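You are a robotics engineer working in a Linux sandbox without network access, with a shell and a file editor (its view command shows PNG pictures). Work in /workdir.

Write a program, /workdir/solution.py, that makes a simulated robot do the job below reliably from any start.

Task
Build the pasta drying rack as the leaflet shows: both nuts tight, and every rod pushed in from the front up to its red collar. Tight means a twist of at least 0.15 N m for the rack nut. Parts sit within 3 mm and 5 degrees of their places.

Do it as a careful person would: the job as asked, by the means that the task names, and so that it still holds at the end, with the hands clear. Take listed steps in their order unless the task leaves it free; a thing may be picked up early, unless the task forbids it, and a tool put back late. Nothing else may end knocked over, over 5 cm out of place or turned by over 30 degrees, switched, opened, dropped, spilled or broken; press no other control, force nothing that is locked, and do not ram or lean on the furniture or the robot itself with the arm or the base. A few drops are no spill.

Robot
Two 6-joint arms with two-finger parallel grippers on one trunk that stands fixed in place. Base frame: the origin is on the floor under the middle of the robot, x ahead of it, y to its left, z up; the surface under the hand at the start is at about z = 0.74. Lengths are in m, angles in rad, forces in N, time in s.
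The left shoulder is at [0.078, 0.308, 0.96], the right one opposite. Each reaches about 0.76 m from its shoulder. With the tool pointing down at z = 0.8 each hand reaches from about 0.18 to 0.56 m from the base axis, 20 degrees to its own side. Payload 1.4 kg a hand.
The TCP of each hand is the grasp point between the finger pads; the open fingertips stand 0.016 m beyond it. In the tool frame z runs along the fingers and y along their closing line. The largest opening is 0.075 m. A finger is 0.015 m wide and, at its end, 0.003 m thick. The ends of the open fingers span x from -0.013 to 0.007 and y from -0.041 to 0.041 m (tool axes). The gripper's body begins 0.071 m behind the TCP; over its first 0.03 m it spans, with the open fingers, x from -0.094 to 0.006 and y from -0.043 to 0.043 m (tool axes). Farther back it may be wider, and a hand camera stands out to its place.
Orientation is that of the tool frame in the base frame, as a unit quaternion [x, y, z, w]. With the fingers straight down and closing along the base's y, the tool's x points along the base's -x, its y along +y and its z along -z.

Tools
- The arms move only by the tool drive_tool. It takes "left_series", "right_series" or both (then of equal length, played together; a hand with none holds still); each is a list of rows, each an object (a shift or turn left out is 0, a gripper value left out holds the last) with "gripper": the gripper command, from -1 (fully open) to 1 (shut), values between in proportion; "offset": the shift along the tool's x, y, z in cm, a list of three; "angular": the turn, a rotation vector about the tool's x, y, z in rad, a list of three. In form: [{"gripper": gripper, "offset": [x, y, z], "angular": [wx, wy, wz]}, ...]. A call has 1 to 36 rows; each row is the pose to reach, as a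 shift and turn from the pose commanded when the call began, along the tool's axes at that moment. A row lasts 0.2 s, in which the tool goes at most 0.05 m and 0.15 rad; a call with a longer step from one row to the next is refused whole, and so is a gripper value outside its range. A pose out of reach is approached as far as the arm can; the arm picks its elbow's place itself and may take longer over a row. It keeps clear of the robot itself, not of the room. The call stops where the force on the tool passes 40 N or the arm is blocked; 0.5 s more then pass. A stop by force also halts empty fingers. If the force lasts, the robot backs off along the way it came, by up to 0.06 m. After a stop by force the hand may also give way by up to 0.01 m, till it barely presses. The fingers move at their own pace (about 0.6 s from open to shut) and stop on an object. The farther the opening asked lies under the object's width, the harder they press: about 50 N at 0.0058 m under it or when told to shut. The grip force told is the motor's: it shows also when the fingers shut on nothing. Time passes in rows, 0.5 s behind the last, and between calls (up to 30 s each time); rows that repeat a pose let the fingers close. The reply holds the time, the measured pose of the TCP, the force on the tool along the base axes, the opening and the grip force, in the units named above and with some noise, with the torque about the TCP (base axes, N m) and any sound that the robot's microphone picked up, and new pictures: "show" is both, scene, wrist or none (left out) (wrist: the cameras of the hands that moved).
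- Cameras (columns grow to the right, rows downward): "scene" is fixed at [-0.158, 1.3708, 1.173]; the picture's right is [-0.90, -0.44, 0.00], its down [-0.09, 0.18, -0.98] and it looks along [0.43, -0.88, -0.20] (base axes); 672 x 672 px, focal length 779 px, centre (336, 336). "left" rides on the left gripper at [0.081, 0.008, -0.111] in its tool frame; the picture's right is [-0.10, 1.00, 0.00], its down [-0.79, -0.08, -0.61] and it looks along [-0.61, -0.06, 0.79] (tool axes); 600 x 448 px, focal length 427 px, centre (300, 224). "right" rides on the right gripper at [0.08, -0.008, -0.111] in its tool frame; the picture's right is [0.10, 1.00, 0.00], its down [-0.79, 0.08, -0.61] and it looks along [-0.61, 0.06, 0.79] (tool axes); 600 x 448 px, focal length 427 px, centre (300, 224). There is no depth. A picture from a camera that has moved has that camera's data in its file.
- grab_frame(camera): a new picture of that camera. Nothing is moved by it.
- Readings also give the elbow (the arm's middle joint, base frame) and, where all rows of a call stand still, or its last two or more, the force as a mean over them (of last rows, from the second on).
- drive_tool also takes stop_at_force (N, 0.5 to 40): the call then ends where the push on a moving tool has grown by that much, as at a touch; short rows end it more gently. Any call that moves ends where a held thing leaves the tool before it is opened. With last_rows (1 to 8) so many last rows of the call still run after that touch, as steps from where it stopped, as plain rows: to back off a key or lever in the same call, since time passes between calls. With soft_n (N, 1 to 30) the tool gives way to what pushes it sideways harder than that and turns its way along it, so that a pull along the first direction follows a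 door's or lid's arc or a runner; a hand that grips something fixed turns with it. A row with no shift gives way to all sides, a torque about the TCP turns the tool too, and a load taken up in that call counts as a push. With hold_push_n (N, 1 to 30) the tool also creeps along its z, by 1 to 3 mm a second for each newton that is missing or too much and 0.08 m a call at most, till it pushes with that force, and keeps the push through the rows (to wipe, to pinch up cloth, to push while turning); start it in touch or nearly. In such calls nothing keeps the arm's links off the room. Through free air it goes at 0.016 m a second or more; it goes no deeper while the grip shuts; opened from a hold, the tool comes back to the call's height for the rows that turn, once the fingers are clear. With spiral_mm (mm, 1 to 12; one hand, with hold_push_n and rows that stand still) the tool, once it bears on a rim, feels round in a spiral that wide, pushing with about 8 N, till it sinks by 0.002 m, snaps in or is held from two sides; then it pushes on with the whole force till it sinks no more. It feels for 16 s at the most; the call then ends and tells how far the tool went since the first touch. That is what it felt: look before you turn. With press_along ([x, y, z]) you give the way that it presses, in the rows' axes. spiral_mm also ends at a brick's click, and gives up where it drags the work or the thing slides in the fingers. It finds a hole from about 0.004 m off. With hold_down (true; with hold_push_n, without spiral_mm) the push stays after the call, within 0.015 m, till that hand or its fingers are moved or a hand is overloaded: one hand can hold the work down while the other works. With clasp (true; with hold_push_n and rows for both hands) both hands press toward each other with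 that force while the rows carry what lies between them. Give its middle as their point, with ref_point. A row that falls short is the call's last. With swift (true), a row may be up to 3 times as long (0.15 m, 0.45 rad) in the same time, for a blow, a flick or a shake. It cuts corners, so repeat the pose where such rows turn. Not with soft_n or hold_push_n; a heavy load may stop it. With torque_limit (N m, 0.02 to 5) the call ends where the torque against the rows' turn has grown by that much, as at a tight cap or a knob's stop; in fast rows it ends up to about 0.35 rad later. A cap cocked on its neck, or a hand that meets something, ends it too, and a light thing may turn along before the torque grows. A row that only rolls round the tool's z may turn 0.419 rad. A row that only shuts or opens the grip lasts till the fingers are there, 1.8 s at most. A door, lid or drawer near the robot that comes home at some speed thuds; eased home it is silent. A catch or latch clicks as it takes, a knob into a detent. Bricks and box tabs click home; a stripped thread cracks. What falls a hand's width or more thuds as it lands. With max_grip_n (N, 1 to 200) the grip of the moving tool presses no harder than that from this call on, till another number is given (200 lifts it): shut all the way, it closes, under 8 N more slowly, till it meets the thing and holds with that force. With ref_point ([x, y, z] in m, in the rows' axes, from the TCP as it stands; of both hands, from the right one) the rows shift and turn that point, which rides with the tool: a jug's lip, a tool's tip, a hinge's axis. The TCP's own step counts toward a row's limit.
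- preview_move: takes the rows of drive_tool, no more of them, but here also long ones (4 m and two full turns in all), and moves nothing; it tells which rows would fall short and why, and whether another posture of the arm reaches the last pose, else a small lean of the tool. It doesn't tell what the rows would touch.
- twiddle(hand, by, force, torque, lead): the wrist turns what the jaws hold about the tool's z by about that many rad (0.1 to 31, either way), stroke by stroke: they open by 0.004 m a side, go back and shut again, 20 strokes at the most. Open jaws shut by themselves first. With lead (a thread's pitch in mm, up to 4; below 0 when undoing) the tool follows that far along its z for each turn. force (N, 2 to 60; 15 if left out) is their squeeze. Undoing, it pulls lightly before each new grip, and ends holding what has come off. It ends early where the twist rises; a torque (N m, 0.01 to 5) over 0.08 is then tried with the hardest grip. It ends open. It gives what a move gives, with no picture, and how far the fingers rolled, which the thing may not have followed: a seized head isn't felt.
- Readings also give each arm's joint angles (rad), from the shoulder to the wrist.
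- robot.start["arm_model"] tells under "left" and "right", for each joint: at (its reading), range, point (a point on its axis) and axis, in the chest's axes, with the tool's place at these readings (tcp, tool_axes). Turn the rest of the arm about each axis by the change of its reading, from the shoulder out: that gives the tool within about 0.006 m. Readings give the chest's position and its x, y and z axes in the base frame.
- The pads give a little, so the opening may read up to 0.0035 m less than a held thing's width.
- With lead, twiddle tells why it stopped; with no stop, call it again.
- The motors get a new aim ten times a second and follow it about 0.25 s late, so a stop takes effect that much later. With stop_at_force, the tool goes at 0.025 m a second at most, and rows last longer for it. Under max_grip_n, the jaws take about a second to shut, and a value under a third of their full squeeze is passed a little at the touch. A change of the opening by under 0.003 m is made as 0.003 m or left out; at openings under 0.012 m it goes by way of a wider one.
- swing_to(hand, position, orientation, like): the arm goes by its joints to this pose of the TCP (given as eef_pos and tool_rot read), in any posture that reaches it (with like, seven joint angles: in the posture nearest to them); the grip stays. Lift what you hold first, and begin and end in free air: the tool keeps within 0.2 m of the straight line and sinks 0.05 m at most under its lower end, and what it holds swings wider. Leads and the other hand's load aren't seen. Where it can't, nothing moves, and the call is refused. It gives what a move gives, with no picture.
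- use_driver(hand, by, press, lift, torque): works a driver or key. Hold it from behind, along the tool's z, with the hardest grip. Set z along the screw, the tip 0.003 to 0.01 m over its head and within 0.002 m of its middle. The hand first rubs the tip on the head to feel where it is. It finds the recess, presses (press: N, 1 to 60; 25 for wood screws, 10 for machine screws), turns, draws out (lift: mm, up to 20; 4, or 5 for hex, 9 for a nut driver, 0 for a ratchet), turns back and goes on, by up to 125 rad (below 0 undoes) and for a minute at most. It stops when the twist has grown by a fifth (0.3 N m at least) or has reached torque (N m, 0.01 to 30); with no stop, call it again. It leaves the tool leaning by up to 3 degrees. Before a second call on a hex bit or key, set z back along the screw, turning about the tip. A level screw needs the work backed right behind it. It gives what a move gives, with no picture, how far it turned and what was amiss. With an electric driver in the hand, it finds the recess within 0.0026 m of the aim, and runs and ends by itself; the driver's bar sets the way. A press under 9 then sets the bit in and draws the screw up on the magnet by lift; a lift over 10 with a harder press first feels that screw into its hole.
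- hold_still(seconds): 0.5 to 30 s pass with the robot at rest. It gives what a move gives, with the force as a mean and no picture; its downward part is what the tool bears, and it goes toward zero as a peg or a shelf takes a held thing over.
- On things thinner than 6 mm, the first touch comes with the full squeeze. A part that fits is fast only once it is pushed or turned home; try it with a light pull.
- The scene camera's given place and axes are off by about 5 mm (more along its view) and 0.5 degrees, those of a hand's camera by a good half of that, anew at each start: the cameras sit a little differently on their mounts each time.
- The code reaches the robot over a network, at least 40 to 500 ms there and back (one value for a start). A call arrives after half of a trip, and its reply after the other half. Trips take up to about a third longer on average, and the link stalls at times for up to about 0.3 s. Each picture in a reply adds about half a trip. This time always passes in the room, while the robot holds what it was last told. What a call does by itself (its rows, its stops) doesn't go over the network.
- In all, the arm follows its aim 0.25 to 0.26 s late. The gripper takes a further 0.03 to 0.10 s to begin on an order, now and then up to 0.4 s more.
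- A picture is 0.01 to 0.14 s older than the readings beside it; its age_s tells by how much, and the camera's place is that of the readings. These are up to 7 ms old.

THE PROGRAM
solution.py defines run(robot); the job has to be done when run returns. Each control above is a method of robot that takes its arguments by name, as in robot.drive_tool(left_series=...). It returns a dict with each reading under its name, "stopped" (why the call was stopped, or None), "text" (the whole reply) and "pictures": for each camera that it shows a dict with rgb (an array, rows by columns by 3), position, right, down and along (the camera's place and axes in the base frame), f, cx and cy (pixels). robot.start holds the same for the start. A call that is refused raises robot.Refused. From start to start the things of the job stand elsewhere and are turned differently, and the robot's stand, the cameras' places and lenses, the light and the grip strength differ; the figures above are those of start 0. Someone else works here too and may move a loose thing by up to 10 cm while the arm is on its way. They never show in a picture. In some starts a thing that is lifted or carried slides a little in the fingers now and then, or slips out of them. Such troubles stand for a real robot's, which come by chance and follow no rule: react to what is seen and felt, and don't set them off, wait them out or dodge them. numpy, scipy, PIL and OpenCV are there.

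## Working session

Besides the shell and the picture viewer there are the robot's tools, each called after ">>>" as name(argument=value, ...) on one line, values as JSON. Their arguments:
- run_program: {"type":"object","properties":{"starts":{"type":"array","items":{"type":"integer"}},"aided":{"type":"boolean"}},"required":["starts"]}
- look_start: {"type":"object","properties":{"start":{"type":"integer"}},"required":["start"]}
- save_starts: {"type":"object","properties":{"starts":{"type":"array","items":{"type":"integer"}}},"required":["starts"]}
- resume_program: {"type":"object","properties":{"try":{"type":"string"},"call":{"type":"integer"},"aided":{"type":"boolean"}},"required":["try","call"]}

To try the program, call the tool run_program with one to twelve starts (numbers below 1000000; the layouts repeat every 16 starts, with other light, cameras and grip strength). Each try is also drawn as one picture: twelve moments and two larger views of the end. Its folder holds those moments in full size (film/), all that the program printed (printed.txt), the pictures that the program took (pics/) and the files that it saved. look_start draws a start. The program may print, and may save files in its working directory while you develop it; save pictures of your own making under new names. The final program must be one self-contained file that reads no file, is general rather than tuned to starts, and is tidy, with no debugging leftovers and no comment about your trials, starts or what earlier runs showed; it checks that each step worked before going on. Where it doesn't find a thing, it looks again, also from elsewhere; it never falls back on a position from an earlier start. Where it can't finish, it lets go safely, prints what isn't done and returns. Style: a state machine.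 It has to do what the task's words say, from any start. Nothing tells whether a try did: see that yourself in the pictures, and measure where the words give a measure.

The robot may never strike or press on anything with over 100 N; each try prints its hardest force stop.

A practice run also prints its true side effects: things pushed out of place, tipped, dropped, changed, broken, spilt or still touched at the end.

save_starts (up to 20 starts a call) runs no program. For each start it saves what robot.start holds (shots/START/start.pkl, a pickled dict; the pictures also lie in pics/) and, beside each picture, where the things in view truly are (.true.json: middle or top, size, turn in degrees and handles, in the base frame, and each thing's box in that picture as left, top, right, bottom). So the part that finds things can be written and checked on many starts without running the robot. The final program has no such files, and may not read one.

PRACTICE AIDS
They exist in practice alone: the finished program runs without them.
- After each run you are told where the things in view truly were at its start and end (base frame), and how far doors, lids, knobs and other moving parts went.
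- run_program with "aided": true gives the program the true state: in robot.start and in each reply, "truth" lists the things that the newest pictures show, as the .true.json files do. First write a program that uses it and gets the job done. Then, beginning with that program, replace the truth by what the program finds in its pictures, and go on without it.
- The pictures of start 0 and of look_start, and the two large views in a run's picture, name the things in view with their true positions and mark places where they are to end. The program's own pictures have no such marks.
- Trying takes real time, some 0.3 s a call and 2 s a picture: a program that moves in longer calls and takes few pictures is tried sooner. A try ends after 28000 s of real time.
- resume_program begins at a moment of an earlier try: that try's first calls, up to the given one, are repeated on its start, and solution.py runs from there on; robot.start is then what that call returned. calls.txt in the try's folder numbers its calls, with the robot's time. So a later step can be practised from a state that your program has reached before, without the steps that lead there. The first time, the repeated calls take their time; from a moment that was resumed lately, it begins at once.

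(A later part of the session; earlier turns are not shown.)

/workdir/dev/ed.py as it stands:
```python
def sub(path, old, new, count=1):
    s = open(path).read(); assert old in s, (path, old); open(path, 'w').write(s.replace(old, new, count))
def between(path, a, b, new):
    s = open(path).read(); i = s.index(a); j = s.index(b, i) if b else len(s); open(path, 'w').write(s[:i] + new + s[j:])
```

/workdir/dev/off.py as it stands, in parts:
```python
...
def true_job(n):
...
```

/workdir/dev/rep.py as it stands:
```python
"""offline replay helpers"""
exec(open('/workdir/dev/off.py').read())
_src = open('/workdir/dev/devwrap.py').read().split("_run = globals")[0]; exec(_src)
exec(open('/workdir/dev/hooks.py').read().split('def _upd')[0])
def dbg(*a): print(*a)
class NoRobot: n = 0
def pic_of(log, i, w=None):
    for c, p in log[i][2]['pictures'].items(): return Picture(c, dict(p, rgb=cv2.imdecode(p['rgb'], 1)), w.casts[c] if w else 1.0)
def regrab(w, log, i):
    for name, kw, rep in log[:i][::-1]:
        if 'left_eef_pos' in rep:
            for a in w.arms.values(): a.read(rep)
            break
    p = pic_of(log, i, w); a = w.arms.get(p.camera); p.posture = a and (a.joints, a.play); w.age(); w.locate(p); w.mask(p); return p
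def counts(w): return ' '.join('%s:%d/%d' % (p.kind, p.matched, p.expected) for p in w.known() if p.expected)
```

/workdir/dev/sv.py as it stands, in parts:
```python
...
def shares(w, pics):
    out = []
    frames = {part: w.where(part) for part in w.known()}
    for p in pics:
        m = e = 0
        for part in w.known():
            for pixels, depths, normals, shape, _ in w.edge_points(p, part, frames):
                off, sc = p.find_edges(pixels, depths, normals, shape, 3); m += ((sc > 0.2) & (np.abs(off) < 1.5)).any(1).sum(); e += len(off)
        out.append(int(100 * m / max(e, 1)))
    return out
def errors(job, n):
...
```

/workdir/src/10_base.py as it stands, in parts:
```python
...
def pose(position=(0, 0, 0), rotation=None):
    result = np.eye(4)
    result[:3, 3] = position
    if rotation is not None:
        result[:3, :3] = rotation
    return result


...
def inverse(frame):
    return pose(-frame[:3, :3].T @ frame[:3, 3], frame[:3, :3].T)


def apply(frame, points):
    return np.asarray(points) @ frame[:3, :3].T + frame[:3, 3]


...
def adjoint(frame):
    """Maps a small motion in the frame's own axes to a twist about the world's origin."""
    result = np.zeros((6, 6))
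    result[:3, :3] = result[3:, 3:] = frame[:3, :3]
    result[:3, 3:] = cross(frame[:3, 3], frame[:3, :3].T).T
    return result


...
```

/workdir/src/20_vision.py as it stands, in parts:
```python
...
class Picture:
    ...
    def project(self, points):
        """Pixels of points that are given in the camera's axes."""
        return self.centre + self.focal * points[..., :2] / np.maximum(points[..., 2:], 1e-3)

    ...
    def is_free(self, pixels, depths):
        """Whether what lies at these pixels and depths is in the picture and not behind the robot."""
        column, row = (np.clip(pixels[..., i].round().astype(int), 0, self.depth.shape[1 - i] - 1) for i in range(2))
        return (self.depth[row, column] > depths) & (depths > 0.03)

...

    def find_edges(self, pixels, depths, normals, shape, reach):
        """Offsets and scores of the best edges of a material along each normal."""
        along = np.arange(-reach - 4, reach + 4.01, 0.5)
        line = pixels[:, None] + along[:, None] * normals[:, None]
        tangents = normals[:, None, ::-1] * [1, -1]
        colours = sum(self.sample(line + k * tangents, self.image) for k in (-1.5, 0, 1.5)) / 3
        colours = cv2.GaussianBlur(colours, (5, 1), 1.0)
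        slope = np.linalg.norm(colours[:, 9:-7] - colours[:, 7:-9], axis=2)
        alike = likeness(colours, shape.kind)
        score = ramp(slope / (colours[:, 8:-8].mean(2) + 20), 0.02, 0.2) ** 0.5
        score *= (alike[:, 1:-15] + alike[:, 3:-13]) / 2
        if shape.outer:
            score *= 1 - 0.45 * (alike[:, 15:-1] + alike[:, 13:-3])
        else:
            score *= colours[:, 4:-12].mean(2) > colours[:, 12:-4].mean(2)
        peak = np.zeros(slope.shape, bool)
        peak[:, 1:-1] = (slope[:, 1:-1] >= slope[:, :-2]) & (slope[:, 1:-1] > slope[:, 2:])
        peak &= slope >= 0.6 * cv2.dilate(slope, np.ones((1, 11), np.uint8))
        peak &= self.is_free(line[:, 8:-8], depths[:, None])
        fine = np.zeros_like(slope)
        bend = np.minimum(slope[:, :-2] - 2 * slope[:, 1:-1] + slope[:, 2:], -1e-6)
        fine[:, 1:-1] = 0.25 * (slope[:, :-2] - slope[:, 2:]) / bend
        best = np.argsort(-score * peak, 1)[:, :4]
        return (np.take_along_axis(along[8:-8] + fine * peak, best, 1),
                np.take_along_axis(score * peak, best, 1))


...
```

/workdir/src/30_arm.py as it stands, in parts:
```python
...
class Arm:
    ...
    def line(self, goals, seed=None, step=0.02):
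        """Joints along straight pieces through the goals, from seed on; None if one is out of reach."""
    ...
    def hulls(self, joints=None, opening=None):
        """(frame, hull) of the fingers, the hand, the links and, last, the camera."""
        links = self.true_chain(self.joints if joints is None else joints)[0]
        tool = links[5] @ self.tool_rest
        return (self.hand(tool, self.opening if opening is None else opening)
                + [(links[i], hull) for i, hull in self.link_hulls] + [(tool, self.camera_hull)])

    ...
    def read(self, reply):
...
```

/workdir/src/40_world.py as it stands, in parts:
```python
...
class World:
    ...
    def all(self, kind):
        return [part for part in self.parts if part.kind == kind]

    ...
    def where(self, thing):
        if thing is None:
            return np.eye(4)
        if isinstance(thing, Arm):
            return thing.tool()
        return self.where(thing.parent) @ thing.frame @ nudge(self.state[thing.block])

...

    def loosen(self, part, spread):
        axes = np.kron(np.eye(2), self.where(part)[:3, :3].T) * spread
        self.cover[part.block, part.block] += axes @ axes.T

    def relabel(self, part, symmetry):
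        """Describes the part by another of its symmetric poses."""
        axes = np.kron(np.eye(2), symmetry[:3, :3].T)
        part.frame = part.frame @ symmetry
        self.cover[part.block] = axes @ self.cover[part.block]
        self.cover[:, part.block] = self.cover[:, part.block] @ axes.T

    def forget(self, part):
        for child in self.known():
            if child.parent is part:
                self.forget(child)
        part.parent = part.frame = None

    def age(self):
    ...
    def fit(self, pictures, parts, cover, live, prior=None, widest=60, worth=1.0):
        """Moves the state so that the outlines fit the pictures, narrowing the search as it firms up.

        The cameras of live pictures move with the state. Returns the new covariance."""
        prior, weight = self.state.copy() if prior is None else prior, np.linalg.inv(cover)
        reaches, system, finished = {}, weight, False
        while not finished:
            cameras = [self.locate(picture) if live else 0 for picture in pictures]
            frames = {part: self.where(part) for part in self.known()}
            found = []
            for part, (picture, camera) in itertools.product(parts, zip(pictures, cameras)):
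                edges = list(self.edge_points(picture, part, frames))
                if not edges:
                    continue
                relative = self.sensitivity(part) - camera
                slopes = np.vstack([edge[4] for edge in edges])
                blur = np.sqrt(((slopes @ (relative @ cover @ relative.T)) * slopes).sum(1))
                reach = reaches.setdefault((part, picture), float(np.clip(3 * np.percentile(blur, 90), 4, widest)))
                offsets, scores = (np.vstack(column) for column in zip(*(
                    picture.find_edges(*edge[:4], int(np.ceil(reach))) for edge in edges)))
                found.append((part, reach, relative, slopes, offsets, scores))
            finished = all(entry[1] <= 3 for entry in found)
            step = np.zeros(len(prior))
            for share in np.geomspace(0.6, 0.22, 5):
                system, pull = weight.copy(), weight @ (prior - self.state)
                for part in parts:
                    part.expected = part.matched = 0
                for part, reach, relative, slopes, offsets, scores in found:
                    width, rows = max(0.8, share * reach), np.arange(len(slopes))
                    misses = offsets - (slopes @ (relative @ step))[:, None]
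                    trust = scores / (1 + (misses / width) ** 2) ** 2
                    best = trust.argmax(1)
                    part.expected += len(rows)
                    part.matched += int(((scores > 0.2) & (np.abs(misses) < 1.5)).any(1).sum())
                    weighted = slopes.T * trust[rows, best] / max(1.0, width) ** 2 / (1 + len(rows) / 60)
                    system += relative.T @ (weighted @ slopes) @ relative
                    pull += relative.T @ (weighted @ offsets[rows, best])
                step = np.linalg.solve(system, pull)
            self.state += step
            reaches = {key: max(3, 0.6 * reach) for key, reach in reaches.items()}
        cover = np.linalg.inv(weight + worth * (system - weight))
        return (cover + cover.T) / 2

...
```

```bash
cd /workdir; cp -r src /workdir/dev/src_ctx3; cat > /tmp/e.py <<'EOF'
exec(open('/workdir/dev/ed.py').read())
W='src/40_world.py'
between(W, '    def loosen(self', '    def relabel(', '''    def loosen(self, part, spread, about=None):
        """Adds to a part's doubt, along and about the axes of a frame; left out, the world's axes at the part."""
        frame = self.where(part)
        axes = adjoint(inverse(frame) @ (pose(frame[:3, 3]) if about is None else about)) * spread
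        self.cover[part.block, part.block] += axes @ axes.T

''')
sub(W, "        reaches, system, finished = {}, weight, False\n", "        narrowing, system, finished = 1.0, weight, False\n")
sub(W, '''                reach = reaches.setdefault((part, picture), float(np.clip(3 * np.percentile(blur, 90), 4, widest)))
                offsets, scores = (np.vstack(column) for column in zip(*(
                    picture.find_edges(*edge[:4], int(np.ceil(reach))) for edge in edges)))
''', '''                reach = np.maximum(3, narrowing * np.clip(3 * blur, 4, widest))
                pieces = np.split(reach, np.cumsum([len(edge[0]) for edge in edges])[:-1])
                offsets, scores = (np.vstack(column) for column in zip(*(
                    picture.find_edges(*edge[:4], piece) for edge, piece in zip(edges, pieces))))
''')
sub(W, "all(entry[1] <= 3 for entry in found)", "all(entry[1].max() <= 3 for entry in found)")
sub(W, "width, rows = max(0.8, share * reach), np.arange(len(slopes))", "width, rows = np.maximum(0.8, share * reach), np.arange(len(slopes))")
sub(W, "(misses / width) ** 2", "(misses / width[:, None]) ** 2")
sub(W, "/ max(1.0, width) ** 2", "/ np.maximum(1, width) ** 2")
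sub(W, "            reaches = {key: max(3, 0.6 * reach) for key, reach in reaches.items()}\n", "            narrowing *= 0.6\n")
sub(W, "        part.parent = part.frame = None\n", "        part.parent, part.frame, part.placed = None, None, False\n")
V='src/20_vision.py'
sub(V, '''    def find_edges(self, pixels, depths, normals, shape, reach):
        """Offsets and scores of the best edges of a material along each normal."""
''', '''    def find_edges(self, pixels, depths, normals, shape, reaches):
        """Offsets and scores of the best edges of a material along each normal, within its reach."""
        reach = np.ceil(reaches.max())
''')
sub(V, "        peak &= self.is_free(line[:, 8:-8], depths[:, None])\n", "        peak &= self.is_free(line[:, 8:-8], depths[:, None]) & (np.abs(along[8:-8]) <= reaches[:, None] + 1)\n")
sub('dev/hooks.py', "shape, 3)", "shape, np.full(len(pixels), 3))")
EOF
cat dev/sv.py | head -60; (python3 dev/sv.py 0 17 19 21 > /tmp/a0.txt & python3 dev/sv.py 24 28 14 31 > /tmp/b0.txt; wait); python3 /tmp/e.py;  (python3 dev/sv.py 0 17 19 21 > /tmp/a.txt & python3 dev/sv.py 24 28 14 31 > /tmp/b.txt; wait); cut -c1-160 /tmp/a0.txt /tmp/b0.txt | head -30; echo; cut -c1-160 /tmp/a.txt /tmp/b.txt | head -30
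```

```text
"""offline survey pipeline on logged runs"""
exec(open('/workdir/dev/rep.py').read())
import time
VERB = [0]
def dbg(*a):
    if VERB[0]: print('   ', *a)
class Player:
    n = 0
    def __init__(s, log):
        s.log = log; s.start = s.unpack(log[0][2]); s.next = None
    def unpack(s, rep): return dict(rep, pictures={c: dict(p, rgb=cv2.imdecode(p['rgb'], 1)) for c, p in rep.get('pictures', {}).items()})
    def grab_frame(s, camera): return s.next
def load(run, upto=None):
    log = pickle.load(open('/workdir/runs/%s/log.pkl' % run, 'rb')); robot = Player(log); job = Job(robot); w = job.world; pics = []; last = {}
    for name, kw, rep in log[1:upto]:
        if name == 'grab_frame':
            robot.next = robot.unpack(rep); pics.append(w.grab(kw['camera'])); last[kw['camera']] = robot.next
        else:
            for a in job.arms: a.read(rep)
    return job, pics, last
def shares(w, pics):
    out = []
    frames = {part: w.where(part) for part in w.known()}
    for p in pics:
        m = e = 0
        for part in w.known():
            for pixels, depths, normals, shape, _ in w.edge_points(p, part, frames):
                off, sc = p.find_edges(pixels, depths, normals, shape, 3); m += ((sc > 0.2) & (np.abs(off) < 1.5)).any(1).sum(); e += len(off)
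        out.append(int(100 * m / max(e, 1)))
    return out
def errors(job, n):
    T = truth(n % 16); w = job.world; out = {}
    names = {'base': 'rack base', 'beam': 'rack beam', 'post': 'rack post', 'nut': 'rack nut', 'rod': 'drying rod', 'rest': 'post rest'}
    for p in w.known():
        c = apply(w.where(p), {'post': (0, 0, 0.104), 'nut': (0, 0, 0.01)}.get(p.kind, (0, 0, 0)))
        cand = [np.array(t['centre']) for t in T if t['name'] == names[p.kind]]
        if cand:
            t = min(cand, key=lambda t: norm(c - t)); out[p] = (t[:2], c[:2])
    A = np.array([v[0] for v in out.values()]); B = np.array([v[1] for v in out.values()]); ok = np.linalg.norm(A - B, axis=1) < 0.04; A, B = A[ok], B[ok]
    a, b = A - A.mean(0), B - B.mean(0); th = np.arctan2((a[:,0]*b[:,1]-a[:,1]*b[:,0]).sum(), (a*b).sum()); r = b - a @ turn(th * EZ)[:2, :2].T
    return 'gauge %s %.2f resid max %.1f rms %.1f' % (mm(B.mean(0) - A.mean(0)), dg(th), 1000 * np.linalg.norm(r, axis=1).max(), 1000 * np.sqrt((r ** 2).sum(1).mean()))
def seats(job, pics, last):
    for arm in job.arms:
        job.robot.next = last[arm.side]; job.world.fit_seat(arm, [p for p in pics if p.camera == arm.side])
    for p in pics: job.world.locate(p); 
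if __name__ == '__main__':
  for n in map(int, sys.argv[1:]):
    job, pics, last = load('011_start%d' % n); w = job.world; t0 = time.time()
    seats(job, pics, last)
    job.find_base(Map(pics)); w.calibrate(pics, 60); print(n, 'base', shares(w, pics), '%.0fs' % (time.time() - t0))
    for widest in (15, 8):
        job.find_parts(Map(pics)); w.calibrate(pics, widest); print(n, len(w.known()), '    ', shares(w, pics), errors(job, n), '%.0fs' % (time.time() - t0))
    print('    ', counts(w))
    for i, p in enumerate(pics): cv2.imwrite('/tmp/sv_%d_%02d.jpg' % (n, i), draw_fit(w, p)[..., ::-1])
def calibrated(n):
    job, pics, last = load('011_start%d' % n); w = job.world
    st, w.cover, frames = pickle.load(open('/tmp/cal_%d.pkl' % n, 'rb')); w.state[:] = st
    for p, f in zip(w.parts, frames): p.frame = f
    for p in pics: w.locate(p); w.mask(p) if p.camera == 'scene' and False else None
    return job, pics
0 base [93, 92, 100, 0, 93, 96, 88, 100, 0, 100, 89, 100, 100, 98, 35, 100, 0] 8s
0 15      [68, 92, 93, 99, 85, 81, 92, 94, 0, 93, 96, 89, 82, 82, 94, 88, 98] gauge [5.1 1.3] 0.03 resid max 1.2 rms 0.6 35s
0 16      [68, 92, 93, 99, 85, 81, 92, 94, 0, 93, 96, 89, 82, 81, 94, 89, 98] gauge [5.3 1.2] 0.03 resid max 1.2 rms 0.6 43s
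     base:727/762 beam:343/351 rest:677/723 post:659/690 post:677/696 nut:57/66 nut:32/34 rod:541/663 rod:400/498 rod:308/360 rod:307/358 rod:447/553 rod:430/52
17 base [97, 97, 98, 100, 91, 96, 100, 100, 0, 96, 100, 100, 100, 97, 0, 0, 0] 8s
17 16      [77, 91, 97, 98, 92, 78, 94, 96, 96, 93, 95, 95, 93, 88, 92, 93, 92] gauge [ 0.6 -2.2] -0.09 resid max 1.8 rms 1.2 36s
17 16      [77, 91, 97, 98, 92, 78, 94, 96, 96, 93, 95, 95, 93, 88, 93, 93, 92] gauge [ 0.2 -2.2] -0.10 resid max 1.9 rms 1.2 42s
     base:732/762 beam:330/341 rest:613/622 post:706/724 post:415/461 nut:54/62 nut:44/53 rod:472/546 rod:450/531 rod:448/512 rod:565/681 rod:419/475 rod:272/30
19 base [98, 100, 93, 100, 90, 100, 100, 100, 0, 100, 100, 100, 90, 95, 62, 100, 0] 8s
19 16      [81, 94, 95, 94, 83, 84, 95, 93, 87, 94, 94, 91, 85, 86, 84, 94, 97] gauge [6.2 1.1] 0.12 resid max 1.6 rms 0.8 37s
19 16      [81, 94, 94, 94, 83, 84, 95, 93, 87, 94, 95, 92, 85, 86, 85, 94, 97] gauge [6.6 1.1] 0.13 resid max 1.6 rms 0.8 45s
     base:911/936 beam:891/922 rest:793/802 post:713/725 post:506/525 nut:89/105 nut:111/124 rod:382/476 rod:453/542 rod:414/471 rod:495/599 rod:417/477 rod:520
21 base [92, 97, 96, 0, 90, 92, 100, 100, 0, 95, 100, 0, 100, 98, 100, 0, 0] 8s
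21 16      [79, 94, 94, 99, 92, 76, 97, 95, 97, 93, 96, 98, 92, 90, 92, 91, 0] gauge [2.9 1.3] 0.08 resid max 1.1 rms 0.8 34s
21 16      [80, 94, 94, 99, 92, 76, 97, 95, 96, 93, 96, 98, 91, 90, 92, 91, 0] gauge [3.1 1.5] 0.09 resid max 1.2 rms 0.9 40s
     base:688/715 beam:272/292 rest:671/679 post:768/779 post:447/461 nut:66/73 nut:32/33 rod:488/581 rod:503/563 rod:635/753 rod:480/569 rod:360/411 rod:264/28
24 base [95, 100, 97, 0, 95, 93, 100, 100, 0, 100, 100, 100, 91, 100, 100, 100, 0] 7s
24 16      [74, 97, 96, 97, 92, 78, 95, 96, 92, 93, 97, 97, 88, 86, 95, 94, 98] gauge [7.9 3.2] 0.17 resid max 1.4 rms 1.0 32s
24 16      [73, 97, 96, 97, 92, 78, 95, 96, 94, 93, 97, 97, 88, 86, 95, 94, 98] gauge [7.9 3.2] 0.17 resid max 1.4 rms 0.9 39s
     base:726/748 beam:263/273 rest:731/741 post:710/725 post:643/658 nut:52/56 nut:73/76 rod:440/518 rod:471/568 rod:583/665 rod:471/556 rod:291/335 rod:422/49
28 base [93, 92, 95, 100, 91, 94, 100, 100, 0, 91, 100, 0, 97, 93, 100, 0, 0] 7s
28 16      [77, 94, 96, 98, 95, 76, 85, 97, 94, 93, 96, 98, 93, 83, 94, 92, 0] gauge [6.8 0.3] 0.12 resid max 1.4 rms 0.9 35s
28 16      [76, 95, 96, 98, 95, 76, 85, 97, 94, 93, 96, 98, 93, 83, 94, 92, 0] gauge [7.  0.3] 0.13 resid max 1.4 rms 0.9 42s
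     base:702/752 beam:199/211 rest:700/710 post:738/748 post:663/677 nut:62/66 nut:17/19 rod:482/578 rod:462/550 rod:430/493 rod:462/573 rod:567/666 rod:378/44
14 base [100, 97, 96, 100, 92, 96, 100, 98, 100, 100, 100, 100, 94, 96, 0, 0, 0] 8s
14 16      [87, 93, 89, 94, 88, 71, 95, 91, 94, 94, 93, 95, 80, 84, 95, 92, 0] gauge [12.  -0.5] 0.04 resid max 1.7 rms 1.1 38s
14 16      [87, 93, 89, 94, 88, 71, 95, 91, 94, 94, 93, 95, 80, 84, 95, 92, 0] gauge [11.8  0.1] 0.06 resid max 1.7 rms 1.0 46s
     base:850/872 beam:847/888 rest:715/727 post:839/854 post:543/567 nut:147/159 nut:111/121 rod:609/733 rod:516/595 rod:427/543 rod:663/808 rod:441/533 rod:39
31 base [97, 100, 93, 96, 94, 97, 0, 100, 0, 100, 100, 97, 94, 94, 0, 100, 0] 8s
31 16      [80, 96, 94, 90, 79, 82, 63, 94, 95, 94, 92, 81, 75, 79, 74, 87, 94] gauge [5.3 1.3] 0.10 resid max 1.8 rms 1.1 38s
Traceback (most recent call last):
  File "/workdir/dev/sv.py", line 50, in <module>
    job.find_base(Map(pics)); w.calibrate(pics, 60); print(n, 'base', shares(w, pics), '%.0fs' % (time.time() - t0))
                                                                      ~~~~~~^^^^^^^^^
  File "/workdir/dev/sv.py", line 28, in shares
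    off, sc = p.find_edges(pixels, depths, normals, shape, 3); m += ((sc > 0.2) & (np.abs(off) < 1.5)).any(1).sum(); e += len(off)
              ~~~~~~~~~~~~^^^^^^^^^^^^^^^^^^^^^^^^^^^^^^^^^^^
  File "/workdir/src/20_vision.py", line 76, in find_edges
    reach = np.ceil(reaches.max())
                    ^^^^^^^^^^^
AttributeError: 'int' object has no attribute 'max'
Traceback (most recent call last):
  File "/workdir/dev/sv.py", line 50, in <module>
    job.find_base(Map(pics)); w.calibrate(pics, 60); print(n, 'base', shares(w, pics), '%.0fs' % (time.time() - t0))
                                                                      ~~~~~~^^^^^^^^^
  File "/workdir/dev/sv.py", line 28, in shares
    off, sc = p.find_edges(pixels, depths, normals, shape, 3); m += ((sc > 0.2) & (np.abs(off) < 1.5)).any(1).sum(); e += len(off)
              ~~~~~~~~~~~~^^^^^^^^^^^^^^^^^^^^^^^^^^^^^^^^^^^
  File "/workdir/src/20_vision.py", line 76, in find_edges
    reach = np.ceil(reaches.max())
                    ^^^^^^^^^^^
AttributeError: 'int' object has no attribute 'max'
```

```bash
cd /workdir; sed -i 's/shape, 3)/shape, np.full(len(pixels), 3))/' dev/sv.py dev/rep.py; (python3 dev/sv.py 0 17 19 21 > /tmp/a.txt 2>&1 & python3 dev/sv.py 24 28 14 31 > /tmp/b.txt 2>&1; wait); grep gauge /tmp/a.txt /tmp/b.txt | sed 's/\[.*\] gauge/gauge/' | awk 'NR%2==0'
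```

```text
/tmp/a.txt:0 16      gauge [5.3 1.2] 0.03 resid max 1.2 rms 0.6 44s
/tmp/a.txt:17 16      gauge [ 0.2 -2.2] -0.10 resid max 1.8 rms 1.2 38s
/tmp/a.txt:19 16      gauge [6.6 1. ] 0.13 resid max 1.6 rms 0.8 41s
/tmp/a.txt:21 16      gauge [3.1 1.5] 0.09 resid max 1.2 rms 0.9 35s
/tmp/b.txt:24 16      gauge [7.9 3.2] 0.17 resid max 1.4 rms 0.9 43s
/tmp/b.txt:28 16      gauge [7.1 0.3] 0.13 resid max 1.4 rms 0.9 39s
/tmp/b.txt:14 16      gauge [11.8  0.1] 0.06 resid max 1.7 rms 1.0 39s
/tmp/b.txt:31 16      gauge [5.5 1.2] 0.10 resid max 1.8 rms 1.1 38s
```

```bash
cd /workdir; cat > /tmp/o.py <<'EOF'
exec(open('/workdir/dev/off.py').read())
outs=[]
for n in (5, 0):
    job = true_job(n); w = job.world; arm = job.arms[0]
    print(arm.points, arm.joints)
    p = Picture('scene', job.robot.start['pictures']['scene']); im = cv2.resize(job.robot.start['pictures']['scene']['rgb'][..., ::-1], None, fx=4, fy=4, interpolation=cv2.INTER_CUBIC)
    im = np.clip(im * 1.5, 0, 255).astype(np.uint8)
    arm.errors[:] = 0
    def px(P): return ((p.project(apply(inverse(p.frame), P)) + 0.5) * 4).astype(np.int32)
    fr, h = arm.hulls()[8]; cv2.polylines(im, [cv2.convexHull(px(apply(fr, h.points)))], True, (0, 255, 0), 1)
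    for z in np.arange(0.86, 1.03, 0.02):
        for x in np.arange(0.02, 0.17, 0.02): cv2.circle(im, tuple(px(np.array([[x, 0.308, z]]))[0].tolist()), 2, (0, 0, 255) if abs(z - 0.96) > 1e-3 and abs(x - 0.1) > 1e-3 else (0, 255, 255), -1)
    c = px(np.array([[0.09, 0.308, 0.97]]))[0]; outs.append(im[c[1] - 330:c[1] + 330, c[0] - 300:c[0] + 300])
cv2.imwrite('/tmp/m.png', np.hstack(outs))
EOF
python3 /tmp/o.py
```

```text
[[0.0602 0.3    0.919 ]
 [0.0784 0.2917 0.9599]
 [0.0961 0.2837 1.2232]
 [0.3248 0.1797 1.2457]
 [0.361  0.1633 1.1718]
 [0.3252 0.1798 1.1364]] [0.4271 0.0733 1.648  1.4167 1.5772 0.4212]
[[0.0599 0.3    0.9191]
 [0.0783 0.3078 0.96  ]
 [0.1043 0.3187 1.2225]
 [0.3361 0.4168 1.2051]
 [0.3729 0.4323 1.1313]
 [0.3365 0.4174 1.0958]] [-0.4004  0.1068  1.7736  1.2548  1.5812 -0.3941]
```

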